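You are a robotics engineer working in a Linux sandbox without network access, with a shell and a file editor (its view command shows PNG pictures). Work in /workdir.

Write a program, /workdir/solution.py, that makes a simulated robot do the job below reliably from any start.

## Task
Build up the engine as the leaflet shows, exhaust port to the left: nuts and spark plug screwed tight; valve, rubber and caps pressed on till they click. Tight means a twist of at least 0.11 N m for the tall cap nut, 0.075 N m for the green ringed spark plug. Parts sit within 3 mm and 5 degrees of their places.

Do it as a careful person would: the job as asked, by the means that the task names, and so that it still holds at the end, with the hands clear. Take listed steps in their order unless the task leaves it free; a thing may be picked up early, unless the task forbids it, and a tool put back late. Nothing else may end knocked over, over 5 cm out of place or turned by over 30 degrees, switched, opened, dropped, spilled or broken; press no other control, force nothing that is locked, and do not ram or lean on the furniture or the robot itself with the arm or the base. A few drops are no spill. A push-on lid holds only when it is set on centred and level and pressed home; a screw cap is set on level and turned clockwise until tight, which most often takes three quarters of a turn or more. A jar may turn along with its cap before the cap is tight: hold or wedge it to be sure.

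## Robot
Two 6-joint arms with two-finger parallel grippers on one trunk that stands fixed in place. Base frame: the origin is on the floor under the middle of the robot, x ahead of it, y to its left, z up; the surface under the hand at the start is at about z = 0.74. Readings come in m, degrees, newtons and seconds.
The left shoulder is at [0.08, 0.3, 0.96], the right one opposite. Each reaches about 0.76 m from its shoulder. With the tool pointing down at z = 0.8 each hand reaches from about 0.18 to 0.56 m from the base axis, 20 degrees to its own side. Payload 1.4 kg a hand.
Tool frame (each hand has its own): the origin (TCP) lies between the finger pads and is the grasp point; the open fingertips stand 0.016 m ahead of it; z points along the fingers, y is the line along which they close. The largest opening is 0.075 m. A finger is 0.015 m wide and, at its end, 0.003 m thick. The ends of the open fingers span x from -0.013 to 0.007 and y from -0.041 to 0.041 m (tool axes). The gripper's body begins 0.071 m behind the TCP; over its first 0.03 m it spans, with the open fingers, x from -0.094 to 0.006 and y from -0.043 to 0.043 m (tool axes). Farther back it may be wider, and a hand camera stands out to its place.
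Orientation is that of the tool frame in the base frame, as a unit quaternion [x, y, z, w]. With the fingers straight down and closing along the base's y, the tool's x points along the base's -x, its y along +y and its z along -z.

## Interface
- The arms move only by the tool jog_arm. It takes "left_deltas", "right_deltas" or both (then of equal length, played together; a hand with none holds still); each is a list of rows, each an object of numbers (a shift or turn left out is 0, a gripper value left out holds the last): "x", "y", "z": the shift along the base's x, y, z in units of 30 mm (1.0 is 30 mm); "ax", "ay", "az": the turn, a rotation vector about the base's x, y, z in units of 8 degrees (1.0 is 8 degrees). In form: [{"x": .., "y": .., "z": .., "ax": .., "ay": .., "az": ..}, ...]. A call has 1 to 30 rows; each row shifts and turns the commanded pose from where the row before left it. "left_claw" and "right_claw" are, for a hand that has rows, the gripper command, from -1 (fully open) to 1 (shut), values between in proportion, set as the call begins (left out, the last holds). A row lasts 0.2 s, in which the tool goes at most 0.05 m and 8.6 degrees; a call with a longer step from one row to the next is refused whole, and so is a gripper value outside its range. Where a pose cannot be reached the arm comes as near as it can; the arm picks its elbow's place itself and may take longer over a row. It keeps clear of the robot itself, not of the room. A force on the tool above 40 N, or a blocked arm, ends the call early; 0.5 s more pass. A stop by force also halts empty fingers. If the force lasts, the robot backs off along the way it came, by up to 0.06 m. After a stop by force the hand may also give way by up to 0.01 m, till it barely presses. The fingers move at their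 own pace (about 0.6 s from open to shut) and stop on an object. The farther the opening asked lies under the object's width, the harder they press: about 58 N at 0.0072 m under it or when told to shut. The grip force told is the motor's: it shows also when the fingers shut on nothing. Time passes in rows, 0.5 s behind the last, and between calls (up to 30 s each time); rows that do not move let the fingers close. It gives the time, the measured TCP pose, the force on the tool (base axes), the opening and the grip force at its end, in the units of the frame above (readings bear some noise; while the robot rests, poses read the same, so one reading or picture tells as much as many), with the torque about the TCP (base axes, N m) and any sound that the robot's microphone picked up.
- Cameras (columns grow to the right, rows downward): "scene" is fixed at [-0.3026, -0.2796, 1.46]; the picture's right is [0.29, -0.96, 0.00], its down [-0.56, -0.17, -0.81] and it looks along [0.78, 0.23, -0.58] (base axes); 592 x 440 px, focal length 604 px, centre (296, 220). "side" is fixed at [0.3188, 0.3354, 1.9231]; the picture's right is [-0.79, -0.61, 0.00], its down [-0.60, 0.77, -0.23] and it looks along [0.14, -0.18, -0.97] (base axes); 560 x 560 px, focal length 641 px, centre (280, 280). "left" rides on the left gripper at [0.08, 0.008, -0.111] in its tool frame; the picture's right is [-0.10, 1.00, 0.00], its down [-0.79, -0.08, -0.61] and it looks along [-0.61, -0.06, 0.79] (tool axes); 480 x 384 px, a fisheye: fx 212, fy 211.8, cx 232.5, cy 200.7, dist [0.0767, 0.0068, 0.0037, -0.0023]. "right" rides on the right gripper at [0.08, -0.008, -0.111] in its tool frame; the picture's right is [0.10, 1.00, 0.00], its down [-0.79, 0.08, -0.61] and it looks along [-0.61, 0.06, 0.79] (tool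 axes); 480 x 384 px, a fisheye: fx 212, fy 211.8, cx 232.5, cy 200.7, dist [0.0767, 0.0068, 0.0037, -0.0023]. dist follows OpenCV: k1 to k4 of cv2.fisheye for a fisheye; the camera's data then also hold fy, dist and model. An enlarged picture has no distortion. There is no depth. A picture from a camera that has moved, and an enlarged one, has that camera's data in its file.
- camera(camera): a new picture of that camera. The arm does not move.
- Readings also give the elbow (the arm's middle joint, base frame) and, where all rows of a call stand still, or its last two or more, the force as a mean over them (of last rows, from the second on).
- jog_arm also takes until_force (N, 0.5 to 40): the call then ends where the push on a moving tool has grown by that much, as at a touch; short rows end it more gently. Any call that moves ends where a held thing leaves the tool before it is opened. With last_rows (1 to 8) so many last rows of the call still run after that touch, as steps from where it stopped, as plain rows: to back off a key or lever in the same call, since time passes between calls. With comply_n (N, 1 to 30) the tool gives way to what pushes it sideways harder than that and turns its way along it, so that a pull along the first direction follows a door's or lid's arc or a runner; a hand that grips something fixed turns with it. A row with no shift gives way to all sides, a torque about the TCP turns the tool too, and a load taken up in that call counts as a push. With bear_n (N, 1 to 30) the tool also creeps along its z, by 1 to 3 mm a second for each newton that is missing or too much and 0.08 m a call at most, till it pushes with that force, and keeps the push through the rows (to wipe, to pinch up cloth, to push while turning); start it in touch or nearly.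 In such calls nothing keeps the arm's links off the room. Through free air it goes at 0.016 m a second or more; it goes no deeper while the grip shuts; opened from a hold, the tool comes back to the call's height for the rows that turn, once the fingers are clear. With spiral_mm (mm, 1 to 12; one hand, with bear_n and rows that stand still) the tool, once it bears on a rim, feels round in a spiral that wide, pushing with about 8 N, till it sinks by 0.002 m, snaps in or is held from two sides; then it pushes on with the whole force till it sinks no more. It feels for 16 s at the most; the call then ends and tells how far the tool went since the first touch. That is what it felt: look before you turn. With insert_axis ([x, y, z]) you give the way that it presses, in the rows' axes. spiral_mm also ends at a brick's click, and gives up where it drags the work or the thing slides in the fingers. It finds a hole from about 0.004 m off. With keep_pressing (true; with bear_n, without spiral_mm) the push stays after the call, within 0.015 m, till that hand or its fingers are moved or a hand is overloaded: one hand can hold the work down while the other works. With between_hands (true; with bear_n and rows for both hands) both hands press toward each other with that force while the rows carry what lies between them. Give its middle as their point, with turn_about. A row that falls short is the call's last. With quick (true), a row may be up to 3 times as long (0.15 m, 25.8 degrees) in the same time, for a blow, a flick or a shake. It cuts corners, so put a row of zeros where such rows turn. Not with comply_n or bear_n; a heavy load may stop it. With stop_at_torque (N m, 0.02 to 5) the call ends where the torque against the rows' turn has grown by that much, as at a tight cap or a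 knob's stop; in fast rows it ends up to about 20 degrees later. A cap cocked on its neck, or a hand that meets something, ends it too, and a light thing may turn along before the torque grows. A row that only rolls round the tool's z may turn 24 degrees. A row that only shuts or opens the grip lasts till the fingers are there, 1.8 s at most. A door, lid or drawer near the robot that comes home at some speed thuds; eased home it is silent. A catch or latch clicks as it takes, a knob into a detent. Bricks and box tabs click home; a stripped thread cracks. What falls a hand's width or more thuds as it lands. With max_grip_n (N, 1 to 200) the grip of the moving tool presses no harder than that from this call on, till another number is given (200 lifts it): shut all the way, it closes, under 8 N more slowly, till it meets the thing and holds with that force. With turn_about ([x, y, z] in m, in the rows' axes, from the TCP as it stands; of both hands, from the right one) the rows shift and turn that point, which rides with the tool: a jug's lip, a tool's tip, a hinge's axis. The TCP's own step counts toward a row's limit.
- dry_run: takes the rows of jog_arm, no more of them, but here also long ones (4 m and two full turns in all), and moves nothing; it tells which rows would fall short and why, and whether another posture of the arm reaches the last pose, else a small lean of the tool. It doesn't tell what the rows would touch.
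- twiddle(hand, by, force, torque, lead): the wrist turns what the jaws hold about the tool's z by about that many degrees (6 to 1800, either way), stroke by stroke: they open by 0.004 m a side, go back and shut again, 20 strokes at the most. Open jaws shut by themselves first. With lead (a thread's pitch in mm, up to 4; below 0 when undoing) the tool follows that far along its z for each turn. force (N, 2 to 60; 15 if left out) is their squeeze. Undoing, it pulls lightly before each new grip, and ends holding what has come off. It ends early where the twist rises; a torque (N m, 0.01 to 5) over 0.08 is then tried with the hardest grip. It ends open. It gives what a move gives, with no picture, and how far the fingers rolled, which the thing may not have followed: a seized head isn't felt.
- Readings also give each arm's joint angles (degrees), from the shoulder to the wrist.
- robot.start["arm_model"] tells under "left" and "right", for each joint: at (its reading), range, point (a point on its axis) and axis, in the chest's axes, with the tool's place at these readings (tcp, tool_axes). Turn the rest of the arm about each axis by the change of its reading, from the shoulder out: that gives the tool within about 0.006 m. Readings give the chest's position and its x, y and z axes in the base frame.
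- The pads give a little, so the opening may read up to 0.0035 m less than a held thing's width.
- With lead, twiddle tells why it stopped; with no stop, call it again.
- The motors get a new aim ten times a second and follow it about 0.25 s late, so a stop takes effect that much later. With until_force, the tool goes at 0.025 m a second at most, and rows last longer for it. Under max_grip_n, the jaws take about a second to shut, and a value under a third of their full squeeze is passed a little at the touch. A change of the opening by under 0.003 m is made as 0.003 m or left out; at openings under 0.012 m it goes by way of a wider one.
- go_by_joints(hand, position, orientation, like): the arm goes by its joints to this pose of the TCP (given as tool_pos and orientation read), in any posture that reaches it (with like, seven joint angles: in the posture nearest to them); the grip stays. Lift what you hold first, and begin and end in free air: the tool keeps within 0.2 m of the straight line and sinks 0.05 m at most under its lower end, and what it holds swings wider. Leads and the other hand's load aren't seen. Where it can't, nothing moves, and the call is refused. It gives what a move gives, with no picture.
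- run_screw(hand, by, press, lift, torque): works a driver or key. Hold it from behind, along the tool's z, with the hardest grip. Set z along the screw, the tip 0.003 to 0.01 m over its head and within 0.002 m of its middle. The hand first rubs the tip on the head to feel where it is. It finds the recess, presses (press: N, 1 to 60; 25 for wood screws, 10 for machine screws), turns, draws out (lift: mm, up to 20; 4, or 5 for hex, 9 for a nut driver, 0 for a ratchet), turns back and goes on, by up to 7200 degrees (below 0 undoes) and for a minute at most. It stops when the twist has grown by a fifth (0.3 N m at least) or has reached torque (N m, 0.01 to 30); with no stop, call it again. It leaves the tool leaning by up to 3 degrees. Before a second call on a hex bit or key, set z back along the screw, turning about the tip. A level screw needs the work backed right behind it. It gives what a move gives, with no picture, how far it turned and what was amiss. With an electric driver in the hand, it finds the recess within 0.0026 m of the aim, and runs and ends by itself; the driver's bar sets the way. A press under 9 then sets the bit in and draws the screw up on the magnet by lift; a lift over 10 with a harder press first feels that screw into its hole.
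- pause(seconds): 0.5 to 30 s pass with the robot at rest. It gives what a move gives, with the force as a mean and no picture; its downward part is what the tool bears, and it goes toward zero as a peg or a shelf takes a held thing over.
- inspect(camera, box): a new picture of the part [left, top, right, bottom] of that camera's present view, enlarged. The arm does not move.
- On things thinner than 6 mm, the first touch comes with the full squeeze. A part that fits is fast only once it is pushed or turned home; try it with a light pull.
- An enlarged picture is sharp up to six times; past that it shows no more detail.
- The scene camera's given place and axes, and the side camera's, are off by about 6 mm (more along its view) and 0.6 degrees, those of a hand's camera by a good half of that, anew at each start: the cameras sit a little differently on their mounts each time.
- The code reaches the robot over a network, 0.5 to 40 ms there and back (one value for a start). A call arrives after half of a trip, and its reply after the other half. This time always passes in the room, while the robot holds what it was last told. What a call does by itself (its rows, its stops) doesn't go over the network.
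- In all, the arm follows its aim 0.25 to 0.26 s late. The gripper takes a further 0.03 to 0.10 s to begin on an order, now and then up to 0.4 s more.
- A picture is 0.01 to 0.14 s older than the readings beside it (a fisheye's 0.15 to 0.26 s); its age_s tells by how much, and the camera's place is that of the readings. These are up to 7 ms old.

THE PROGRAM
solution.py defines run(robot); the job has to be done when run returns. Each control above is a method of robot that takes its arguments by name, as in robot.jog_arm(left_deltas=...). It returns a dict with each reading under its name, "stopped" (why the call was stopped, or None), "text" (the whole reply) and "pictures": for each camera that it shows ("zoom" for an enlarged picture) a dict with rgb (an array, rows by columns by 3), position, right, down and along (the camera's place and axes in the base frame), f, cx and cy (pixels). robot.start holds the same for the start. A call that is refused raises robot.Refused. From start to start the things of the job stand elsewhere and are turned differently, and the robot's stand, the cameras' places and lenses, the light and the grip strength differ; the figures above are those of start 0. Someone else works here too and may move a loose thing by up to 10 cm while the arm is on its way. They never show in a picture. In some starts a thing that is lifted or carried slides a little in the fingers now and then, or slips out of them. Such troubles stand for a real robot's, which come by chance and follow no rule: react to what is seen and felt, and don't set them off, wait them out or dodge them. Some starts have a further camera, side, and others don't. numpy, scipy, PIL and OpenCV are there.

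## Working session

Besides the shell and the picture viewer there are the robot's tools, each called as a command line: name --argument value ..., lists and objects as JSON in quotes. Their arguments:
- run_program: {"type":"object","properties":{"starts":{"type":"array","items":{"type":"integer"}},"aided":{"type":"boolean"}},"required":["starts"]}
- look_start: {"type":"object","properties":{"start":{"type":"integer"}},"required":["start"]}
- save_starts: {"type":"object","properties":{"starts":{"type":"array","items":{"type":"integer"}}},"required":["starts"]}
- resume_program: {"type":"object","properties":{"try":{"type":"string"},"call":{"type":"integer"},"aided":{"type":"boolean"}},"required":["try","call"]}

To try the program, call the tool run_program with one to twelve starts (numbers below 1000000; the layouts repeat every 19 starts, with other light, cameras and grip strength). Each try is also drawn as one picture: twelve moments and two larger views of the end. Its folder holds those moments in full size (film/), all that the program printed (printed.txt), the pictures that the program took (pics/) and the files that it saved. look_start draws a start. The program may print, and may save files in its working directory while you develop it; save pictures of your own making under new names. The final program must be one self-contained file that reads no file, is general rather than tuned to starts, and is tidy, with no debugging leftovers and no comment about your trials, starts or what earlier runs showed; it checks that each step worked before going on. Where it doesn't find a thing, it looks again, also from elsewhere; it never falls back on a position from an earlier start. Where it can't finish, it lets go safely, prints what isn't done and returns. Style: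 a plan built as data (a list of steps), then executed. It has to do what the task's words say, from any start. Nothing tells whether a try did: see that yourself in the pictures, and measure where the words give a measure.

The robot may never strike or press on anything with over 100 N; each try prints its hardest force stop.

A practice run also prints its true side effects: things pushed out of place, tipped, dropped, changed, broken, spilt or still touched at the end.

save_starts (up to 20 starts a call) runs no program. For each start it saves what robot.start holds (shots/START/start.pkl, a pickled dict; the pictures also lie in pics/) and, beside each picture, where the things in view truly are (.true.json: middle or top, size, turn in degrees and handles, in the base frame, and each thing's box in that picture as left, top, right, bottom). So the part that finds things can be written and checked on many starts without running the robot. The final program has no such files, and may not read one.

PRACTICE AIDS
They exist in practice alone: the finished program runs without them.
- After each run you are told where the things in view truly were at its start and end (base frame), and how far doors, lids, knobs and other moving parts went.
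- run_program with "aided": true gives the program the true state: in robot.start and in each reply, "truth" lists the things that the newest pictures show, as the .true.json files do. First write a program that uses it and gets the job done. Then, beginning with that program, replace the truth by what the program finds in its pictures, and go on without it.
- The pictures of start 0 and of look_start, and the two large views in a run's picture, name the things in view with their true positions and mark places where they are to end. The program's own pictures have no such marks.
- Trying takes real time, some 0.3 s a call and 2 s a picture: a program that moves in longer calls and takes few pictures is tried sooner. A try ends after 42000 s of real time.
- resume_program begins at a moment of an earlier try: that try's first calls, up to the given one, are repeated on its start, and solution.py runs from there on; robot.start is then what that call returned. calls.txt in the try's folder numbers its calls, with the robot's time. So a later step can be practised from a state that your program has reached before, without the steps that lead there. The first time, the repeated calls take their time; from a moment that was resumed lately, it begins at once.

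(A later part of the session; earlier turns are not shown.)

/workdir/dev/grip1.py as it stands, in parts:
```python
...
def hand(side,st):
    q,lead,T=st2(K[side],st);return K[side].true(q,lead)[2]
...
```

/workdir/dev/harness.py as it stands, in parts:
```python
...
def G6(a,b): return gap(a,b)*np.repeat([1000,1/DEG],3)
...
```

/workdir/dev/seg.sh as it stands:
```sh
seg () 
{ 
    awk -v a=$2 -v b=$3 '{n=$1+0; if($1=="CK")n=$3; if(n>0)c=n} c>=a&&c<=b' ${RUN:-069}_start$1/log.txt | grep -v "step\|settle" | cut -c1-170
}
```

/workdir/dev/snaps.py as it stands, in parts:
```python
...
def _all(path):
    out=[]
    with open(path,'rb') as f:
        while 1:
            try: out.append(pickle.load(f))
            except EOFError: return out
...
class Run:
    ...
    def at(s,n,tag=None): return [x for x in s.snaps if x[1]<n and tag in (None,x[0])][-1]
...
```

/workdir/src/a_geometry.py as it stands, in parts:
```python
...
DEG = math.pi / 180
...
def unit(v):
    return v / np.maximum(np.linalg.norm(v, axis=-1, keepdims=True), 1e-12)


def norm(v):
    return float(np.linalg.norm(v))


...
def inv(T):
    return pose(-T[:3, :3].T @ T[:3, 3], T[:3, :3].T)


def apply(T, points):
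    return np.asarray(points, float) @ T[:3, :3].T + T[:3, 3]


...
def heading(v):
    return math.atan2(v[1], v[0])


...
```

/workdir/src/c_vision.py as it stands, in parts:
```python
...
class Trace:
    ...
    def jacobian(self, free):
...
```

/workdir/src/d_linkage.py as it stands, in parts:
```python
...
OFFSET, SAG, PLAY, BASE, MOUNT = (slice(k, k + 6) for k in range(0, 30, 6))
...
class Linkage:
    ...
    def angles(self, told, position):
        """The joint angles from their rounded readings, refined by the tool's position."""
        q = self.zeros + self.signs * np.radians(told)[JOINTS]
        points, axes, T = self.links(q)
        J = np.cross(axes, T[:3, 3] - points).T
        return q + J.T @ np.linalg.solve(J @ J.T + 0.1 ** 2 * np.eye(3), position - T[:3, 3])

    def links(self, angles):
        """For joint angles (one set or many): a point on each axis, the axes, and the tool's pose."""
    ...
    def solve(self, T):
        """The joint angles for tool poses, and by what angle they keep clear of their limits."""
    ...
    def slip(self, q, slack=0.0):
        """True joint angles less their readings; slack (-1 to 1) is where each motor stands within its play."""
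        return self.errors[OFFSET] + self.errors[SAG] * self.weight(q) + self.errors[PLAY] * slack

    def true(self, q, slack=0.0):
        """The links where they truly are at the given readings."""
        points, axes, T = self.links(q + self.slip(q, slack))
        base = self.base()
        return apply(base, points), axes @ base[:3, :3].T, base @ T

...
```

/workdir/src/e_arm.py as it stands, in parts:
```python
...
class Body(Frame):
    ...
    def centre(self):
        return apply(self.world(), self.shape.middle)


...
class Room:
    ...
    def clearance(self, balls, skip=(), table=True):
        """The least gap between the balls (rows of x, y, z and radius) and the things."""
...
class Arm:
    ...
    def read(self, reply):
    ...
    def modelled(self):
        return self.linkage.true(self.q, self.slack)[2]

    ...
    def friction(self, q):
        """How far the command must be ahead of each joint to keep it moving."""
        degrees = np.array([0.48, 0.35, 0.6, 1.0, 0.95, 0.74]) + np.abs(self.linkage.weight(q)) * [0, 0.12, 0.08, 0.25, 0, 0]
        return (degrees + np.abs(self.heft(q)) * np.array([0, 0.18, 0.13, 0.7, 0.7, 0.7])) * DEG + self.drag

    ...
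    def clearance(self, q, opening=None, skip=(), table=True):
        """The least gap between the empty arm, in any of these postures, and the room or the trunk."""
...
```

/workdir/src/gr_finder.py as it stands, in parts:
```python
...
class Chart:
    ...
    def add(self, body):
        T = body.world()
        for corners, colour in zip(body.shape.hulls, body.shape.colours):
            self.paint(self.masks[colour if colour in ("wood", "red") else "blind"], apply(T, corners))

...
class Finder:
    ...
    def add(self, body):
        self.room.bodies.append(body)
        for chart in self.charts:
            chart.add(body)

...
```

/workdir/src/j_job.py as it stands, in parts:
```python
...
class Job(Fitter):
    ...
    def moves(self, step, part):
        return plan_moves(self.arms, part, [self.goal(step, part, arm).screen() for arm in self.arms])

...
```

```bash
cd /workdir/dev; cat > /tmp/t.py <<'EOF'
exec(open('snaps.py').read())
np.set_printoptions(precision=2,suppress=True,linewidth=200)
R=Run('076_start92')
M=_all(R.dir+'/moves.pkl')
e,a,k=R.load(R.at(2150));A=[a for a in e.arms if a.side=='right'][0];L=A.linkage
print('droop',A.droop/DEG,'drag',A.drag/DEG,'fric',A.friction(np.radians([32,46,39,73,62,-70]))/DEG,'fix',G6(A.modelled(),A.hand.T))
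sel=[(i,m) for i,m in enumerate(M) if m[1]=='right' and m[3][2]<45*DEG]
for i,(tag,side,path,q,aim,w,load,ft) in sel[-22:]:
    print(i,path[-1]/DEG,'q-goal',(q-path[-1])[1:4]/DEG,'aim-goal',(aim-path[-1])[1:4]/DEG,'room %.1f'%(L.solve(L.links(aim)[2])[1]/DEG),ft[:3])
EOF
python3 /tmp/t.py; cd ../runs; awk '$1>=2104 && $1<=2136' 076_start92/log.txt | grep -E "step|settle" | cut -c1-200 | tail -22
```

```text
droop [-0.11 -0.33 -0.21  0.13 -0.   -0.05] drag [-0.25 -0.14 -0.04  0.19 -0.07 -0.18] fric [0.23 1.7  1.03 1.34 0.88 0.56] fix [ -6.75  -5.89 -17.58  -2.24   1.62  -0.21]
52 [  0.44  58.45  42.74  64.49  88.61 -18.04] q-goal [ 0.31 -0.61 -0.01] aim-goal [ 2.02 -1.09 -1.27] room 8.2 [-8.1 -1.4 -0.3]
53 [  0.49  62.94  43.47  59.13  88.88 -18.03] q-goal [ 0.28  0.27 -0.18] aim-goal [ 2.05  0.34 -1.27] room 10.1 [-2.  -0.6  2.3]
658 [ 31.67  45.72  39.94  77.41  62.19 -70.32] q-goal [ 0.57  0.3  -3.55] aim-goal [ 1.88 -1.08  1.34] room 6.0 [-10.6  -5.7  -5.9]
659 [ 31.79  46.49  38.3   76.93  62.31 -69.97] q-goal [ 1.29 -1.39 -3.4 ] aim-goal [ 1.87 -1.1   1.39] room 4.8 [4.1 2.1 1.4]
662 [ 31.79  46.49  38.3   76.93  62.31 -69.97] q-goal [-0.39  1.51 -3.41] aim-goal [ 1.87 -1.1   1.39] room 4.8 [-15.   -6.1  -7. ]
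666 [ 31.79  46.49  38.3   76.93  62.31 -69.97] q-goal [-1.09  1.4  -3.53] aim-goal [ 1.87 -1.1   1.39] room 4.8 [-12.1  -4.8  -6.2]
668 [ 31.79  46.44  38.48  76.8   62.31 -69.97] q-goal [ 0.22  0.42 -3.15] aim-goal [ 1.87 -1.1   1.39] room 4.9 [-9.5 -5.1 -6.3]
672 [ 31.79  46.44  38.48  76.8   62.31 -69.97] q-goal [-0.43  1.35 -3.37] aim-goal [ 1.87 -1.1   1.39] room 4.9 [-14.1  -6.5  -8.2]
676 [ 31.79  46.39  38.66  76.68  62.31 -69.97] q-goal [-0.61  1.77 -2.94] aim-goal [ 1.87 -1.1   1.39] room 5.1 [-12.9  -6.2  -6.6]
678 [ 31.79  46.34  38.83  76.56  62.31 -69.97] q-goal [ 0.15 -0.21 -3.31] aim-goal [ 1.87 -1.1   1.39] room 5.2 [-13.6  -6.3  -6.4]
680 [ 31.79  46.34  38.83  76.56  62.31 -69.97] q-goal [ 0.05  0.35 -2.98] aim-goal [ 1.87 -1.1   1.39] room 5.2 [-10.5  -5.2  -5.6]
684 [ 31.79  46.34  38.83  76.56  62.31 -69.97] q-goal [-0.58  1.83 -2.79] aim-goal [ 1.87 -1.1   1.39] room 5.2 [-11.6  -5.7  -6. ]
685 [ 31.54  44.33  45.2   70.98  61.09 -70.43] q-goal [ 0.28 -1.08  0.44] aim-goal [-1.86  1.11 -0.74] room 12.5 [10.3  6.4  3.5]
691 [ 31.43  47.37  33.79  79.22  60.97 -70.55] q-goal [ 1.29 -2.12 -9.43] aim-goal [ 1.87 -1.09  1.4 ] room 2.0 [-13.7  -7.6 -10.2]
695 [ 31.43  47.33  33.91  79.14  60.97 -70.55] q-goal [-1.11  2.49 -6.75] aim-goal [ 1.83 -1.05  1.44] room 2.0 [-12.6  -6.4  -8.7]
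699 [ 31.44  47.28  34.05  79.04  60.97 -70.55] q-goal [-0.33  1.66 -6.99] aim-goal [ 1.87 -1.09  1.48] room 2.1 [-12.6  -5.3  -8.5]
703 [ 31.43  47.33  33.92  79.13  60.97 -70.55] q-goal [-0.88  1.98 -6.88] aim-goal [ 1.88 -1.13  1.52] room 2.0 [-13.5  -6.2  -7.7]
707 [ 31.43  47.3   34.    79.08  60.97 -70.55] q-goal [-0.01  0.29 -7.69] aim-goal [ 1.92 -1.17  1.56] room 2.0 [-13.5  -5.7  -8.7]
2114 settle [-17.36 -10.07  -5.69  -0.84   1.31   0.26]
2115    step right [0.   0.   0.49 4.37 0.   0.  ] share [  nan   nan  2.32 -0.05   nan   nan] boost [1.7  1.15 1.15 1.47 1.15 1.15] friction [0.   0.   1.07 1.31 0.   0.  ]
2117 settle [-13.23  -6.65  -2.52  -0.63   1.1   -0.02]
2118    step right [0.16 0.   0.   3.43 0.   0.  ] share [0.28  nan  nan 0.03  nan  nan] boost [1.7  1.15 1.15 1.15 1.15 1.15] friction [0.23 0.   0.   1.3  0.   0.  ]
2118 settle [-16.77  -9.27  -3.48  -0.75   1.32  -0.06]
2119    step right [0.12 0.   0.   4.46 0.   0.  ] share [-0.2    nan   nan -0.05   nan   nan] boost [1.82 1.15 1.15 1.35 1.15 1.15] friction [0.23 0.   0.   1.3  0.   0.  ]
2119 settle [-14.6   -8.04  -1.    -0.68   1.13  -0.06]
2120    step right [ 0.    0.   -0.32  4.1  -0.29  0.  ] share [  nan   nan  5.75 -0.1   0.57   nan] boost [1.7  1.15 1.15 1.55 1.15 1.15] friction [ 0.    0.   -1.07  1.3  -0.89  0.  ]
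2122 settle [-10.21  -5.82  -0.52  -0.56   0.84  -0.07]
2123    step right [ 0.    0.   -0.24  2.76  0.    0.78] share [  nan   nan  0.91 -0.08   nan  0.89] boost [1.7  1.15 1.15 1.15 1.15 1.15] friction [ 0.    0.   -1.07  1.29  0.    0.58]
2123 settle [-11.06  -6.51  -0.57  -0.59   0.81   0.14]
2124    step right [ 0.    0.   -0.29  3.2   0.    0.  ] share [  nan   nan  5.26 -0.15   nan   nan] boost [1.7  1.15 1.15 1.35 1.15 1.15] friction [ 0.    0.   -1.07  1.3   0.    0.  ]
2124 settle [-17.22  -9.17  -2.6   -0.83   1.19   0.18]
2125    step right [ 0.    0.    0.    4.52 -0.45  0.  ] share [ nan  nan  nan 0.14 0.47  nan] boost [1.7  1.15 1.15 1.55 1.15 1.15] friction [ 0.    0.    0.    1.3  -0.89  0.  ]
2126 settle [ 0.36  0.43  1.65 -0.05 -0.03  0.05]
2132 settle [-4.91 -1.8   4.49  0.14  0.55  0.06]
2133    step right [ 0.    0.   -1.11  1.94 -0.33  0.  ] share [  nan   nan  1.85 -0.34  1.2    nan] boost [1.7  1.15 1.15 1.15 1.15 1.15] friction [ 0.    0.   -1.07  1.29 -0.89  0.  ]
2133 settle [-12.08  -7.29   2.7   -0.28   0.98   0.01]
2134    step right [ 0.    0.   -1.09  3.96  0.    0.  ] share [  nan   nan  2.7  -0.06   nan   nan] boost [1.7  1.15 0.99 1.35 1.15 1.15] friction [ 0.    0.   -1.07  1.3   0.    0.  ]
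2134 settle [-20.12 -12.54  -5.72  -0.71   1.72  -0.02]
2135    step right [0.   0.   0.27 5.25 0.   0.  ] share [  nan   nan  1.91 -0.15   nan   nan] boost [1.7  1.15 1.15 1.55 1.15 1.15] friction [0.   0.   1.07 1.32 0.   0.  ]
2136 settle [ 0.2  -0.85 -0.25  0.09 -0.01  0.01]
```

```bash
cd /workdir/dev; cat > /tmp/t.py <<'EOF'
exec(open('snaps.py').read())
np.set_printoptions(precision=1,suppress=True,linewidth=200)
R=Run('076_start92')
e,a,k=R.load(R.at(2150));A=[a for a in e.arms if a.side=='right'][0];L=A.linkage
print('engine',e.engine.T[:3,3]*1000,heading(e.engine.T[:3,0])/DEG)
for n in (2108,2111,2112,2113,2114,2119,2120,2129,2134,2135,2149,2158,2167,2176,2185):
    r=R.replies[n][1]
    q=L.angles(r['right_joint angles'],np.array(r['right_tool_pos']))
    P,ax,T=L.true(q)
    cam=apply(T,A.mount[:3,3]);
    back=unit(P[2]-P[3]);knee=P[2]+0.055*np.cross(ax[2],back)
    d=cam-P[3];u=unit(knee-P[3])
    print(n,q/DEG,'tcp',apply(inv(e.engine.T),T[:3,3])*1000,'cam',apply(inv(e.engine.T),cam)*1000,'cam-fore along %.0f off %.0f'%(d@u*1000,norm(d-u*(d@u))*1000),'clear %.1f'%(A.clearance(q[None],0.026)*1000),np.array(r['right_ft_force']),np.array(r['right_ft_torque'])*10)
print([(b.name,(apply(inv(e.engine.T),b.centre())*1000).round()) for b in e.room.bodies if b.name in('nut','plug','head')])
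# where else has j4 been high
rows=[]
for d in sorted(glob.glob('/workdir/runs/07[56]_start*')):
    if not os.path.exists(d+'/moves.pkl'): continue
    for tag,side,path,q,aim,w,load,ft in _all(d+'/moves.pkl'):
        if abs(q[3]-path[-1][3])>2.5*DEG and load is None and path[-1][3]>65*DEG and len(path)>1: print(d[-11:],side,path[-1]/DEG,(q-path[-1])/DEG,ft[:3])
EOF
python3 /tmp/t.py | head -70
```

```text
engine [418.8 -34.  740. ] -89.84496012260641
2108 [ 31.8  44.8  45.6  71.6  62.3 -70.1] tcp [-26.2  35.7 219.4] cam [ 91.5  71.8 274.4] cam-fore along 1 off 199 clear 0.2 [12.1  6.2  4.4] [-0.4  1.4 -0.6]
2111 [ 31.6  45.8  40.4  73.7  62.3 -70. ] tcp [-28.9  42.6 235. ] cam [ 89.9  76.7 288.9] cam-fore along 8 off 199 clear 12.2 [-12.9  -6.2  -6.6] [ 0.6 -2.9 -0.8]
2112 [ 31.6  45.9  39.2  73.4  62.3 -70. ] tcp [-31.5  47.  240. ] cam [ 88.1  79.9 293.1] cam-fore along 6 off 199 clear 16.9 [-12.8  -6.2  -6.3] [ 1.5 -3.5 -1. ]
2113 [ 31.6  46.6  40.3  73.6  62.2 -69. ] tcp [-29.3  42.7 228.9] cam [ 89.8  76.  282.9] cam-fore along 9 off 199 clear 6.4 [-9.  -3.6 -4.9] [ 1.2 -3.4  0.4]
2114 [ 31.6  47.1  37.   73.   62.3 -69. ] tcp [-35.4  53.3 241.6] cam [ 85.3  83.7 293.6] cam-fore along 7 off 199 clear 18.5 [-8.  -1.8 -2.9] [ 1.7 -4.6  0.1]
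2119 [ 31.9  46.9  38.2  73.1  62.2 -70.1] tcp [-35.9  49.  237.1] cam [ 83.6  82.5 289.8] cam-fore along 5 off 199 clear 14.0 [-13.   -6.5  -7.3] [ 2.6 -5.  -0.1]
2120 [ 31.9  46.9  36.4  72.7  62.  -70. ] tcp [-39.7  54.1 246.6] cam [ 81.   86.  297.6] cam-fore along 4 off 199 clear 24.0 [-8.1 -3.  -4. ] [ 2.6 -5.5  0.3]
2129 [ 31.8  45.8  40.7  73.8  62.2 -70. ] tcp [-30.1  40.8 234. ] cam [ 88.6  75.5 287.9] cam-fore along 8 off 199 clear 11.3 [-11.6  -5.7  -6. ] [ 1.  -2.7 -1.2]
2134 [ 31.6  47.5  35.   72.7  61.8 -70.4] tcp [-40.6  58.7 249.3] cam [ 80.6  90.2 299.4] cam-fore along 3 off 199 clear 27.4 [1.2 2.  2.1] [ 2.  -3.8 -0.3]
2135 [ 31.5  47.2  35.5  71.9  61.7 -70.4] tcp [-41.3  60.4 250.2] cam [ 80.2  91.5 299.6] cam-fore along 1 off 199 clear 28.9 [-13.2  -6.   -8.2] [ 3.3 -6.2 -0.7]
2149 [ 31.3  48.7  31.7  69.8  60.9 -71. ] tcp [-51.6  76.4 260.7] cam [ 72.  105.7 305.8] cam-fore along -7 off 200 clear 46.3 [-13.7  -7.6 -10.2] [  5.5 -10.2  -1.2]
2158 [ 31.4  46.2  36.4  72.4  61.1 -70.7] tcp [-39.7  56.  253.7] cam [ 81.9  88.2 302.3] cam-fore along 2 off 200 clear 30.9 [-12.6  -6.4  -8.7] [ 2.9 -5.8 -1.1]
2167 [ 31.2  47.   35.7  72.   61.  -70.9] tcp [-39.9  60.4 251.4] cam [ 81.9  92.2 299.7] cam-fore along 0 off 200 clear 29.6 [-12.6  -5.3  -8.5] [ 3.  -6.5 -0.3]
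2176 [ 31.8  46.4  35.9  72.2  61.  -70.6] tcp [-43.2  55.7 254.4] cam [ 78.5  88.3 302.6] cam-fore along 1 off 200 clear 32.5 [-13.5  -6.2  -7.7] [ 2.5 -6.5 -0.8]
2185 [ 31.5  47.3  34.3  71.4  61.  -70.5] tcp [-45.6  63.7 256.5] cam [ 76.9  94.6 303.6] cam-fore along -1 off 200 clear 37.0 [-13.5  -5.7  -8.7] [ 4.  -7.2 -0.8]
[('plug', array([159.,  89.,  12.])), ('head', array([  0.,   1., 175.])), ('nut', array([ 29.,  29., 187.])), ('nut', array([-29., -29., 186.])), ('nut', array([ 29., -29., 186.])), ('nut', array([-29.,  29., 192.]))]
076_start92 right [ 30.6  41.1  62.5  66.  102.5  75.6] [-0.1 -1.1 -0.5  3.8 -0.5 -0.9] [-4.2 -2.9  5.9]
076_start92 right [ 31.7  45.7  39.9  77.4  62.2 -70.3] [ 0.3  0.6  0.3 -3.5 -0.3 -0.1] [-10.6  -5.7  -5.9]
076_start92 right [ 31.8  46.5  38.3  76.9  62.3 -70. ] [-0.1  1.3 -1.4 -3.4  0.1  0.2] [4.1 2.1 1.4]
076_start92 right [ 31.8  46.5  38.3  76.9  62.3 -70. ] [-0.1 -0.4  1.5 -3.4 -0.2 -0. ] [-15.   -6.1  -7. ]
076_start92 right [ 31.8  46.5  38.3  76.9  62.3 -70. ] [-0.1 -1.1  1.4 -3.5 -0.   0.2] [-12.1  -4.8  -6.2]
076_start92 right [ 31.8  46.4  38.5  76.8  62.3 -70. ] [-0.1  0.2  0.4 -3.1 -0.  -0.1] [-9.5 -5.1 -6.3]
076_start92 right [ 31.8  46.4  38.5  76.8  62.3 -70. ] [-0.1 -0.4  1.3 -3.4 -0.2  0.2] [-14.1  -6.5  -8.2]
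076_start92 right [ 31.8  46.4  38.7  76.7  62.3 -70. ] [-0.2 -0.6  1.8 -2.9 -0.  -0. ] [-12.9  -6.2  -6.6]
076_start92 right [ 31.8  46.3  38.8  76.6  62.3 -70. ] [ 0.   0.1 -0.2 -3.3 -0.  -0. ] [-13.6  -6.3  -6.4]
076_start92 right [ 31.8  46.3  38.8  76.6  62.3 -70. ] [ 0.   0.1  0.3 -3.  -0.  -0.1] [-10.5  -5.2  -5.6]
076_start92 right [ 31.8  46.3  38.8  76.6  62.3 -70. ] [ 0.  -0.6  1.8 -2.8 -0.1 -0. ] [-11.6  -5.7  -6. ]
076_start92 right [ 31.4  47.4  33.8  79.2  61.  -70.5] [-0.1  1.3 -2.1 -9.4 -0.1 -0.5] [-13.7  -7.6 -10.2]
076_start92 right [ 31.4  47.3  33.9  79.1  61.  -70.5] [ 0.  -1.1  2.5 -6.8  0.1 -0.2] [-12.6  -6.4  -8.7]
076_start92 right [ 31.4  47.3  34.   79.   61.  -70.5] [-0.2 -0.3  1.7 -7.   0.  -0.3] [-12.6  -5.3  -8.5]
076_start92 right [ 31.4  47.3  33.9  79.1  61.  -70.5] [ 0.3 -0.9  2.  -6.9  0.  -0. ] [-13.5  -6.2  -7.7]
076_start92 right [ 31.4  47.3  34.   79.1  61.  -70.5] [ 0.1 -0.   0.3 -7.7  0.   0. ] [-13.5  -5.7  -8.7]
```

```bash
cd /workdir/dev; cat > /tmp/t.py <<'EOF'
exec(open('snaps.py').read())
np.set_printoptions(precision=2,suppress=True,linewidth=200)
R=Run('076_start92')
e,a,k=R.load(R.at(2150));A=[a for a in e.arms if a.side=='right'][0];L=A.linkage
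for n in (2108,2111,2112,2113,2114,2119,2120,2129,2134,2135,2149,2158,2167,2176,2185):
    r=R.replies[n][1]
    q=L.angles(r['right_joint angles'],np.array(r['right_tool_pos']))
    P,ax,T=L.true(q)
    tau=L.jacobian(q).T@np.r_[r['right_ft_force'],r['right_ft_torque']]
    pts=apply(T,np.array([[-.094,0,-.071],[-.094,0,-.101],[-.043,0,-.15],[0.1,0,-.12]]))
    print(n,'tau',tau,'P3',(P[3]*1000).round(),'P4',(P[4]*1000).round(),'palm',(pts[0]*1000).round(),'cam',(pts[3]*1000).round())
print(R.replies[2149][1]['text'])
print(e.room.walls)
EOF
python3 /tmp/t.py | head -70; sed -n 1,60p ../src/b_shapes.py | grep -n -i -A12 "palm\|camera" | head -60
```

```text
2108 tau [-1.22 -1.88 -3.59 -3.22  0.08 -0.46] P3 [ 451.  -59. 1198.] P4 [ 463.  -52. 1125.] palm [ 441.   36. 1068.] cam [ 491. -150. 1013.]
2111 tau [1.32 2.59 3.94 3.34 0.01 0.55] P3 [ 451.  -61. 1212.] P4 [ 465.  -53. 1140.] palm [ 445.   37. 1084.] cam [ 496. -148. 1027.]
2112 tau [ 1.27  2.31  3.69  3.24 -0.05  0.53] P3 [ 450.  -61. 1216.] P4 [ 466.  -52. 1145.] palm [ 447.   38. 1089.] cam [ 499. -146. 1031.]
2113 tau [ 1.3   1.85  2.63  2.08 -0.09  0.21] P3 [ 454.  -59. 1207.] P4 [ 468.  -52. 1134.] palm [ 448.   38. 1078.] cam [ 495. -148. 1021.]
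2114 tau [ 1.71  0.73  1.55  1.48 -0.32  0.11] P3 [ 452.  -60. 1217.] P4 [ 470.  -51. 1146.] palm [ 453.   41. 1091.] cam [ 502. -144. 1031.]
2119 tau [ 1.35  2.67  3.85  3.18 -0.03  0.38] P3 [ 452.  -58. 1213.] P4 [ 468.  -49. 1142.] palm [ 448.   42. 1086.] cam [ 502. -142. 1027.]
2120 tau [ 1.31  1.1   1.84  1.59 -0.17  0.06] P3 [ 450.  -59. 1221.] P4 [ 468.  -49. 1150.] palm [ 450.   43. 1096.] cam [ 505. -139. 1035.]
2129 tau [1.11 2.34 3.55 2.99 0.   0.53] P3 [ 451.  -59. 1212.] P4 [ 464.  -52. 1139.] palm [ 444.   38. 1083.] cam [ 495. -147. 1026.]
2134 tau [ 0.41 -1.4  -1.35 -1.03 -0.2  -0.28] P3 [ 451.  -60. 1222.] P4 [ 470.  -50. 1152.] palm [ 453.   43. 1099.] cam [ 510. -139. 1036.]
2135 tau [ 1.56  2.87  3.84  3.13 -0.09  0.38] P3 [ 451.  -61. 1223.] P4 [ 471.  -50. 1152.] palm [ 454.   43. 1100.] cam [ 511. -138. 1036.]
2149 tau [1.03 3.4  4.07 3.17 0.15 0.25] P3 [ 453.  -62. 1227.] P4 [ 477.  -48. 1159.] palm [ 463.   47. 1110.] cam [ 526. -130. 1041.]
2158 tau [1.18 3.1  3.99 3.13 0.08 0.41] P3 [ 449.  -63. 1226.] P4 [ 468.  -52. 1155.] palm [ 450.   40. 1104.] cam [ 508. -140. 1039.]
2167 tau [ 1.68  3.01  3.79  2.92 -0.07  0.29] P3 [ 452.  -64. 1223.] P4 [ 472.  -53. 1153.] palm [ 454.   40. 1101.] cam [ 512. -140. 1036.]
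2176 tau [ 1.61  2.55  3.73  3.19 -0.03  0.38] P3 [ 448.  -61. 1226.] P4 [ 467.  -50. 1156.] palm [ 449.   43. 1104.] cam [ 508. -137. 1039.]
2185 tau [ 1.8   2.95  3.83  3.08 -0.15  0.34] P3 [ 450.  -62. 1227.] P4 [ 471.  -50. 1157.] palm [ 455.   44. 1106.] cam [ 514. -135. 1040.]
t: 3308.8
left_tool_pos: [0.1844, 0.4278, 1.0682]
left_orientation: [-0.345, 0.824, 0.176, 0.414]
left_ft_force: [0.8, 0.9, 3.2]
left_mean force: [1.07, 0.49, 3.3]
left_ft_torque: [-0.02, -0.16, -0.04]
left_opening: 0.0221
left_grasp_force: 0.0
left_joint angles: [-45.7, -56.0, 0.0, 126.2, 56.3, 90.0, -0.3]
left_elbow: [-0.0791, 0.158, 1.1079]
right_tool_pos: [0.5123, 0.0275, 1.0198]
right_orientation: [0.769, -0.536, -0.144, -0.317]
right_ft_force: [-13.7, -7.6, -10.2]
right_mean force: [-12.77, -5.89, -8.68]
right_ft_torque: [0.55, -1.02, -0.12]
right_opening: 0.026
right_grasp_force: 0.0
right_joint angles: [31.3, 48.7, 0.0, 31.7, 69.8, 60.9, -71.0]
right_elbow: [0.246, -0.1861, 1.1339]
right joints allow a turn about the tool's z of: [10.0, -40.0]
chest position: [0.0001, -0.0001, 0.9599]
chest axes: [[1.0, 0.0, 0.0], [0.0, 1.0, 0.0], [0.0, 0.0, 1.0]]
[[ 0.   -1.    0.    0.53]
 [-1.   -0.   -0.    0.86]]
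```

```bash
cd /workdir/dev; cat > /tmp/t.py <<'EOF'
exec(open('snaps.py').read())
np.set_printoptions(precision=1,suppress=True,linewidth=200)
rows=[];names=[]
for d in sorted(glob.glob('/workdir/runs/0[67]*_start*')):
    if not os.path.exists(d+'/moves.pkl'): continue
    for tag,side,path,q,aim,w,load,ft in _all(d+'/moves.pkl'):
        if load is None: rows.append(np.r_[path[-1],q-path[-1]]/DEG);names.append(d[-11:]+' '+side)
rows=np.array(rows);names=np.array(names);print(len(rows))
m=(rows[:,3]>73)&(np.abs(rows[:,5])>50)
seen=set()
for r,n in zip(rows[m],names[m]):
    key=(n,*np.round(r[:6]/6))
    if key not in seen and len(seen)<45: seen.add(key);print(n,r[:6],r[6:])
print('low elbow')
m=(rows[:,2]<40)&(rows[:,3]>60)
seen=set()
for r,n in zip(rows[m],names[m]):
    key=(n,*np.round(r[:6]/8))
    if key not in seen and len(seen)<25: seen.add(key);print(n,r[:6],r[6:])
EOF
python3 /tmp/t.py | head -75
```

```text
39238
/064_start1 left [-56.7  33.4  48.6  77.1  80.3 -80.1] [-0.3 -0.1  0.5 -0.2 -0.2  0.1]
/064_start1 right [ 22.7  -1.4  92.6  74.9  77.5 -93.2] [-0.2  0.  -0.1 -0.  -0.   0.2]
/064_start1 right [  49.7   -1.4   93.6   78.1   82.6 -106.1] [ 0.2  0.4 -0.2  0.3  0.2  0.1]
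/064_start1 left [-47.6  37.1  86.   76.4  67.6 -85.1] [-0.1  0.1  0.1  0.1  0.1 -0.1]
/064_start1 right [61.1 70.4 34.1 73.2 87.5 59.3] [ 0.4 -1.1  3.4 -1.5  0.1  0.2]
064_start10 right [ 17.   26.5  60.8  77.9  65.9 -56.8] [ 0.2 -0.2  0.2  0.1 -0.3  0. ]
064_start10 right [ 24.2   5.4  99.4  75.3 120.   88.4] [ 0.1 -0.4  0.3  0.2 -0.  -0.1]
064_start10 left [-36.4   7.   90.3  74.5  84.1 -61.6] [ 0.1  0.2 -0.1 -0.   0.4  0.2]
064_start12 left [ -8.4  -5.6  94.6  73.9  91.2 -57.5] [-0.2 -0.2  0.   0.1 -0.3  0.1]
064_start12 left [-13.6  -6.3  95.2  74.5  85.3 -78.7] [-0.2 -0.4  0.3 -0.  -0.1 -0.2]
064_start12 left [-19.   -5.1  94.   77.4  80.5 -98.5] [-0.2  0.   0.2 -0.2 -0.1  0.2]
064_start12 left [-28.7   8.8  85.5  78.1  71.4 -73.3] [-0.   0.2 -0.2 -0.2  0.  -0.2]
064_start13 right [12.6 18.8 71.6 76.8 79.  67.7] [ 0.1  0.   0.  -0.1  0.3 -0.1]
064_start13 right [17.1 26.  71.8 76.1 85.9 97.3] [ 0.3 -0.1  0.2  0.1  0.3  0.1]
064_start13 right [20.2 27.4 68.3 73.9 88.7 69.9] [ 0.1 -0.  -0.   0.1  0.   0.2]
064_start13 left [-45.1 -39.  122.4  74.3  83.1 -62.6] [-0.9 -0.1 -0.3  0.4 -1.  -1.1]
064_start16 left [ 31.2 -22.6 116.2  75.  103.   52.3] [ 0.3 -0.1  0.2 -0.1  0.1  0. ]
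064_start16 right [27.8 -6.2 90.9 73.2 84.2 85.8] [-0.  -0.1 -0.   0.1 -0.3 -0.1]
064_start16 right [19.2 38.6 59.4 74.8 72.4 91.1] [ 0.  -0.3  0.1 -0.1  0.1 -0. ]
064_start16 right [28.  36.6 55.  77.2 93.4 88.2] [ 0.1  0.7  2.  -1.5 -0.  -0. ]
064_start18 right [ 31.1  30.   59.3  79.7  81.2 -90.5] [ 0.2  0.2 -0.5  0.  -0.2  0.3]
064_start18 right [ 34.6  29.5  59.9  76.9  85.9 -72.3] [ 0.  -0.   0.2  0.1 -0.1 -0.2]
/064_start4 right [ -9.8  -4.5 110.3  76.4  60.8 -91.8] [-0.1  0.1 -0.   0.1 -0.  -0.2]
/064_start4 right [  43.7   57.3   43.2   75.7   99.7 -106.2] [-0.1 -0.3  0.7 -0.5  0.  -0. ]
/064_start4 right [ 31.8  -3.1  97.5  79.8  98.8 -76.9] [ 0.1 -0.9  0.5 -0.  -0.   0.1]
/064_start4 right [ -15.5  -15.1  101.1   78.4   90.5 -105.5] [ 0.  -0.4  0.4 -0.3  0.1  0.1]
/064_start9 left [-41.7  -4.4 105.1  77.2  69.9 -81.7] [ 0.3 -0.3  0.3 -0.  -0.   0.6]
/065_start0 right [ -1.9  -6.9 111.3  78.4  59.9 -92.2] [ 0.1  0.2 -0.2  0.1  0.2  0. ]
/065_start1 left [-42.2  43.4  45.6  75.5  98.8 -88.8] [ 0.1  0.9 -1.   0.2  0.1  0.1]
/065_start1 right [ -29.3   45.4   40.8   78.    60.5 -103.2] [-0.4  0.4  0.4 -0.4 -0.2 -0.1]
/065_start1 right [-47.2  36.7  51.7  75.7  63.8 -55.6] [-0.2 -0.2  0.6 -0.4  0.1  0.1]
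/065_start1 right [  49.7   -1.6   93.7   78.1   82.8 -105.9] [ 0.1  0.2 -0.3  0.3  0.  -0.2]
/065_start1 right [ 17.8  55.   45.   75.3 117.1  87.1] [ 0.2  0.3 -0.7  0.5  0.1  0. ]
065_start16 left [-37.9   1.2  82.1  76.9  93.5 -58. ] [ 0.3  0.1 -0.6  0.6  0.   0. ]
065_start16 right [  18.5   36.3   53.7   73.2   97.  -104.3] [ 0.4  0.5 -0.3  0.2  0.4  0.4]
065_start16 left [-55.   -4.7  90.4  75.8  87.9  87.8] [ 0.1  0.3 -0.2 -0.1  0.1  0.2]
/065_start3 left [-31.9  39.   44.7  78.6  98.1 -72.8] [-0.1 -0.3  0.6 -0.  -0.2  0.1]
/065_start3 left [ -35.9   42.9   48.2   76.1   90.  -105.9] [-0.   0.6 -0.3  0.3  0.3  0.5]
/065_start3 left [-31.3  40.5  48.6  73.6  98.6 -71.7] [ 0.4 -0.3  0.6 -0.2  0.  -0.3]
/065_start3 left [-45.   42.5  41.   79.1  77.4 -76.6] [-0.4 -0.2  0.8 -0.5 -0.3 -0.3]
/065_start3 left [-42.   39.1  41.1  80.   84.3 -59.5] [ 0.4 -2.2  1.  -0.8  0.   0.2]
/065_start3 right [ 12.6  27.2  65.   75.6  63.1 -71.9] [ 0.2  0.5 -0.3  0.1 -0.1 -0.1]
/065_start8 right [ 41.6   8.4  92.6  77.1 108.6  78.5] [0.5 0.3 0.1 0.1 0.2 0.4]
/065_start8 right [  3.4  53.5  47.2  79.8  59.5 -82.2] [-0.1  0.4 -0.7 -0.   0.1 -0. ]
/065_start8 left [  0.9  38.4  51.6  75.4 115.1 107.2] [-0.1  0.2 -0.1  0.7 -0.1 -0.3]
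low elbow
/063_start9 left [ 45.8   3.5  34.8  60.7 141.9   4.1] [-0.1  0.1 -0.7  0.4 -0.   0.1]
/064_start1 right [61.1 70.4 34.1 73.2 87.5 59.3] [ 0.4 -1.1  3.4 -1.5  0.1  0.2]
/064_start1 right [60.7 70.9 37.8 69.3 87.3 59.1] [-0.1 -0.4  1.2 -0.3  0.1  0.2]
/064_start1 right [60.8 71.8 39.  67.  87.3 59.3] [0.1 0.1 0.7 0.2 0.1 0.1]
/065_start8 right [10.  67.1 39.4 68.5 90.5 15.2] [-0.1  0.4 -1.1  0.3  0.1 -0. ]
/066_start0 right [ 25.5  53.3  29.7  81.3  55.7 -60. ] [ 0.1  3.1 -5.8  3.7 -0.3 -1.1]
/066_start0 right [ 24.9  48.3  37.8  75.8  57.2 -54.9] [ 0.1  0.  -0.7  0.6  0.1 -0. ]
/066_start0 right [ 25.4  54.8  27.1  83.2  55.8 -60.7] [ 0.   0.4 -0.8 -0.3 -0.   0.3]
/066_start0 right [ 24.   55.3  24.9  81.8  57.6 -55.7] [-1.5  4.1 -5.5 -0.1 -0.  -0.4]
/066_start1 right [60.9 69.8 35.4 72.8 88.  59.2] [ 0.4  0.1  0.6 -0.5 -0.6 -0. ]
/066_start1 right [60.6 71.2 37.2 69.7 87.2 59.1] [-0.2  0.2  0.  -0.2 -0.4 -0. ]
/066_start1 right [60.8 72.  38.7 67.1 87.2 59.1] [ 0.   0.3 -0.4 -0.1 -0.2  0.1]
066_start10 right [ 15.5  73.   32.7  67.8  50.7 -82. ] [-0.2 -0.3  0.7 -0.5 -0.3 -0. ]
066_start10 left [-18.9  66.9  19.5  76.7 165.6  80.5] [  0.6  -2.8  14.  -13.1   3.9   0.6]
066_start10 right [33.  53.8 33.5 63.1 89.  26.1] [ 0.4  2.   1.2 -1.6 -0.2  0. ]
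066_start10 left [-45.   44.7  39.2  73.1  49.5 -65.5] [ 0.1 -0.2  1.3 -1.   0.4  0.2]
066_start13 right [ 27.8  47.7  40.   79.   55.4 -69. ] [ 0.7  0.7 -0.7  0.7  0.5  0.4]
066_start16 left [-22.7  67.4  35.8  81.5 141.1 103.5] [ 0.2 -0.6  2.4 -2.5  0.1 -0.3]
066_start16 left [-22.6  71.1  38.6  74.9 141.3 103.4] [ 0.  -0.4 -0.5 -0.4 -0.  -0. ]
/066_start7 left [-21.4  56.9  30.4  77.9 150.8  74.7] [ 0.  -1.2  1.9 -1.1  0.1 -0.2]
/066_start7 right [ 21.1  53.8  33.5  80.9  42.6 -68.1] [ 0.2 -0.1 -1.7 -0.1  0.9  0.8]
/066_start7 right [ 20.3  54.2  32.2  77.8  44.  -64.5] [-0.2  2.4 -3.8  2.7 -0.5 -0.3]
/066_start7 right [ 21.1  56.3  28.2  84.4  43.3 -68.7] [-0.1  0.3 -0.5 -0.5 -0.1 -0.1]
/066_start7 left [-25.7  67.4  39.3  70.   67.9  95.8] [-0.3  0.5 -1.3  0.5  0.3 -0.2]
/066_start7 right [ 19.   46.1  39.   80.4  50.  -61.5] [ 0.1  0.9 -1.1  0.1  0.5  0.2]
```

```bash
cd /workdir/dev; cat > /tmp/t.py <<'EOF'
exec(open('snaps.py').read())
np.set_printoptions(precision=1,suppress=True,linewidth=200)
R=Run('076_start92')
e,a,k=R.load(R.at(2150));A=[a for a in e.arms if a.side=='right'][0];L=A.linkage
print('offset',L.errors[OFFSET]/DEG,'sag',L.errors[SAG]/DEG,'slip',L.slip(np.radians([31.8,45.8,40.7,73.8,62.2,-70.]))/DEG)
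M=_all(R.dir+'/moves.pkl')
for i,(tag,side,path,q,aim,w,load,ft) in enumerate(M):
    if side=='right' and max(path[:,3].max(),q[3])>72.5*DEG and i<658: print(i,path[-1]/DEG,(q-path[-1])/DEG,load)
for d in sorted(glob.glob('/workdir/runs/07[56]_start*')):
    R=Run(os.path.basename(d));e,a,k=R.load(R.snaps[-1]);out=[]
    for A in e.arms:
        v=np.array([r[A.side+'_joint angles'][4] for k,r in R.replies.values() if k=='jog_arm'])
        out+=[A.side,round(v.max(),1),round(A.linkage.errors[OFFSET][3]/DEG,1)]
    print(d[-11:],out)
EOF
python3 /tmp/t.py | head -75
```

```text
offset [ 0.   0.4  0.2  5.9 -1.5 -0.2] sag [ 0.   0.   0.1  0.2  0.3 -0. ] slip [ 0.   0.5  1.   6.  -1.4 -0.2]
1 [ 0.5 14.3 80.2 76.6 90.1  0.5] [ 0.  -0.9  0.6 -0.5  0.1 -0. ] None
17 [  8.8  27.3  66.4  72.7  60.  -32.5] [-0.1  0.2 -0.2  0.5  0.1 -0.1] None
90 [17.6 38.3 61.6 73.4 68.1 91.2] [-0.1 -0.4  0.4 -0.4  0.  -0. ] None
95 [ 30.5  40.6  60.   75.7 102.9  74.5] [-0.2 -0.6 -0.5  0.2  0.  -0.1] None
290 [ 27.7  36.7  54.5  73.3  68.1 -69.3] [-0.2  0.3  0.2 -0.2 -0.3 -0.2] None
291 [ 27.9  36.2  56.7  71.1  68.3 -68.9] [ 0.  -0.2  0.  -0.1  0.1  0.2] None
394 [ 27.9  36.1  55.8  72.3  68.3 -68.9] [ 0.1  0.4 -0.3  0.2 -0.  -0.1] NoneTraceback (most recent call last):
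  File "/tmp/t.py", line 10, in <module>
    R=Run(os.path.basename(d));e,a,k=R.load(R.snaps[-1]);out=[]
  File "<string>", line 39, in __init__
  File "<string>", line 21, in _all
FileNotFoundError: [Errno 2] No such file or directory: '/workdir/runs/075_start78/snaps.pkl'
```

```bash
cd /workdir; sed -n 272,292p src/g_parts.py; grep -n -A22 "^def head_shape" src/b_shapes.py; grep -n -B1 -A8 "^FINGER" src/b_shapes.py | head -60; cd runs; . ../dev/seg.sh; RUN=076 seg 98 760 830 | cut -c1-200 | head -50
```

```text
    def screen(self):
        """Rule out at once the holds in which the hand is plainly inside something."""
        for hold, width in enumerate(self.widths):
            able = np.flatnonzero(np.isfinite(self.costs[hold]))
            balls = hand_balls(width + 2 * MARGINS[-1])
            balls = carried(self.tool(hold, able), np.vstack([balls[:-len(PALM_BALLS):5], balls[-len(PALM_BALLS):]]))
            self.costs[hold, able[self.arm.room.touching(balls, [self.part])]] = np.inf
        return self

    def check(self, hold, spin):
        """Add what the things round about cost."""
        T, best, askew = self.tool(hold, spin), np.inf, self.askew[spin] > 0
        rise = self.rise * exit_way(T)
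        path = self.arm.linkage.readings(np.array([shifted(T, k * rise) for k in (0, 0.3, 1)]))[0]
        shut = min(self.arm.room.clearance(carried(T, hand_balls(self.widths[hold])), [self.part], table=False),
                   self.arm.apart(path, self.arm.other.home) - 0.005)
        for margin in (11 * MM,) * int(askew) + MARGINS if self.taking else MARGINS[-1:]:
            opening = min(self.widths[hold] + 2 * margin, MOST_OPEN)
            balls = carried(T, hand_balls(opening))
            least = min(shut, self.arm.clearance(path, opening, [] if askew else [self.part], table=False)) + self.leeway
118:def head_shape():
119-    s = Shape(2.0)
120-    s.slab(94, 94, 12, 0, 12, "grey")
121-    s.ring(7.6, 12)
122-    for x, y in STUDS:
123-        s.ring(4.4, 12, at(x, y))
124-    sideways = pose(matrix=np.c_[Y, Z, X])
125-    for side in (1, -1):
126-        for x, end, top in ((15.1, 46, 14.7), (43, 40, 12.9)):
127-            outline = np.array([(-end, 12), (end, 12), (end, 18.7), (top, 32), (-top, 32), (-end, 18.7)])
128-            s.prism(outline, side * x - 1.5, side * x + 1.5, "grey", sideways)
129-        s.prism(np.array([(17, 12), (46, 12), (46, 18.7), (17, 30.6)]) * [side, 1], -1.5, 1.5, "grey", sideways)
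130-    return s.finish()
131-
132-
133-def washer_shape():
134-    s = Shape(0.8)
135-    s.lathe([(8, 0), (8, 2.5)], "yellow")
136-    s.ring(3.9, 0)
137-    s.ring(3.9, 2.5)
138-    return s.finish()
139-
140-
208-# Along a finger: z, the x of its sloping edge, and the y of its inner and outer faces.
209:FINGER = np.array([(16, -5.5, -0.1, 2.8), (-10.8, -29.7, 0.7, 7.5), (-28, -45.5, 1.8, 14.7), (-40, -62, 2.6, 19.7),
210-                   (-46, -77, 3.0, 22.2), (-50, -96, 3.0, 24), (-59, -96, 3.0, 25)])
211:FINGER_EDGE = 5.5
212-
213-
214-def finger_shape(side):
215-    s = Shape(2.0)
216-    cuts = np.array([[(FINGER_EDGE, side * outer, z), (FINGER_EDGE, side * inner, z), (x, side * inner, z),
217-                      (x, side * min(outer, 15), z)] for z, x, inner, outer in FINGER])
218-    for k in range(len(cuts) - 1):
219-        s.solid(np.vstack(cuts[k:k + 2]), "black")
--
252-
253:FINGER_BALLS = finger_balls()
254-PALM_BALLS = np.array([(x, y, -74, 14) for x in (-84, -64, -44, -24, -4) for y in (-32, -11, 11, 32)]
255-                      + [(-43.5, 0, z, 32) for z in (-100, -125, -150, -175)] + [(-80, 0, -95, 18)]
256-                      + [(x, 0, -124, 10) for x in (0, 18, 36, 54, 70)] + [(88, 0, -121, 21)]) * MM
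257:FINGERS, PALM, CAMERA = {side: finger_shape(side) for side in (1, -1)}, palm_shape(), camera_shape()
258-
259-
760 locate head gasket [0.99 0.48 0.46 0.44 0.51 0.48] [-0.42  0.19 -0.14 -0.03 -0.06 -0.63]
760 standing -0.11 False
CK call 760 t 912 cpu 197 done 8 head gasket
768 look at head (array([ 0.09, -0.02,  0.17,  0.23,  0.2 ,  0.06]), 1.1)
768 plan head inf []
768 drag plan [('left', 'hold 57 lean 57', 'skew 35', 25, [-0.44, -0.01, 0.02], 0.9)]
772 level [0. 0. 0. 0. 0. 0.]
773 examine head 0.86 [ 0.48  1.75 -0.2   0.5  -0.05  0.2 ]
775 examine head 0.86 [ 1.03  0.12 -0.7  -0.14  0.11 -0.08]
777 examine head 0.87 [ 0.97  0.36 -0.39  0.07  0.1   0.02]
784 grip 0.00 of 3.00 0.00 [ 3.95  0.3   7.39  1.2  -0.61  1.61]
head: the fingers have missed the head
CK call 786 t 954 cpu 199 trouble
793 look at head (array([ 8.45,  3.76,  1.19, -0.21, -0.17,  6.92]), 1.11)
793 plan head inf []
793 drag plan [('left', 'hold 57 lean 57', 'skew 35', 25, [-0.45, -0.01, 0.02], 0.9)]
797 level [0. 0. 0. 0. 0. 0.]
798 examine head 0.87 [ 0.61  0.49 -0.17  0.29  0.1   0.16]
800 examine head 0.84 [ 0.94  0.15 -0.95  0.05  0.09  0.01]
802 examine head 0.88 [ 1.62  0.46 -0.13  0.06  0.03 -0.06]
813 grip 0.00 of 3.00 4.10 [ -0.86   1.49 -13.75  -1.31  -2.03  -0.25]
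head: the fingers have missed the head
CK call 815 t 995 cpu 201 trouble
822 look at head (array([ 14.14,  -1.69,   1.26,  -0.41,  -0.2 , -13.  ]), 1.11)
822 plan head inf []
822 drag plan []
head: no hand can get at the head
CK call 822 t 1005 cpu 227 trouble
828 look at head (array([-0.48,  0.53,  0.03,  0.2 , -0.09,  0.15]), 1.07)
828 plan head inf []
828 drag plan []
head: no hand can get at the head
CK call 828 t 1038 cpu 252 trouble
```

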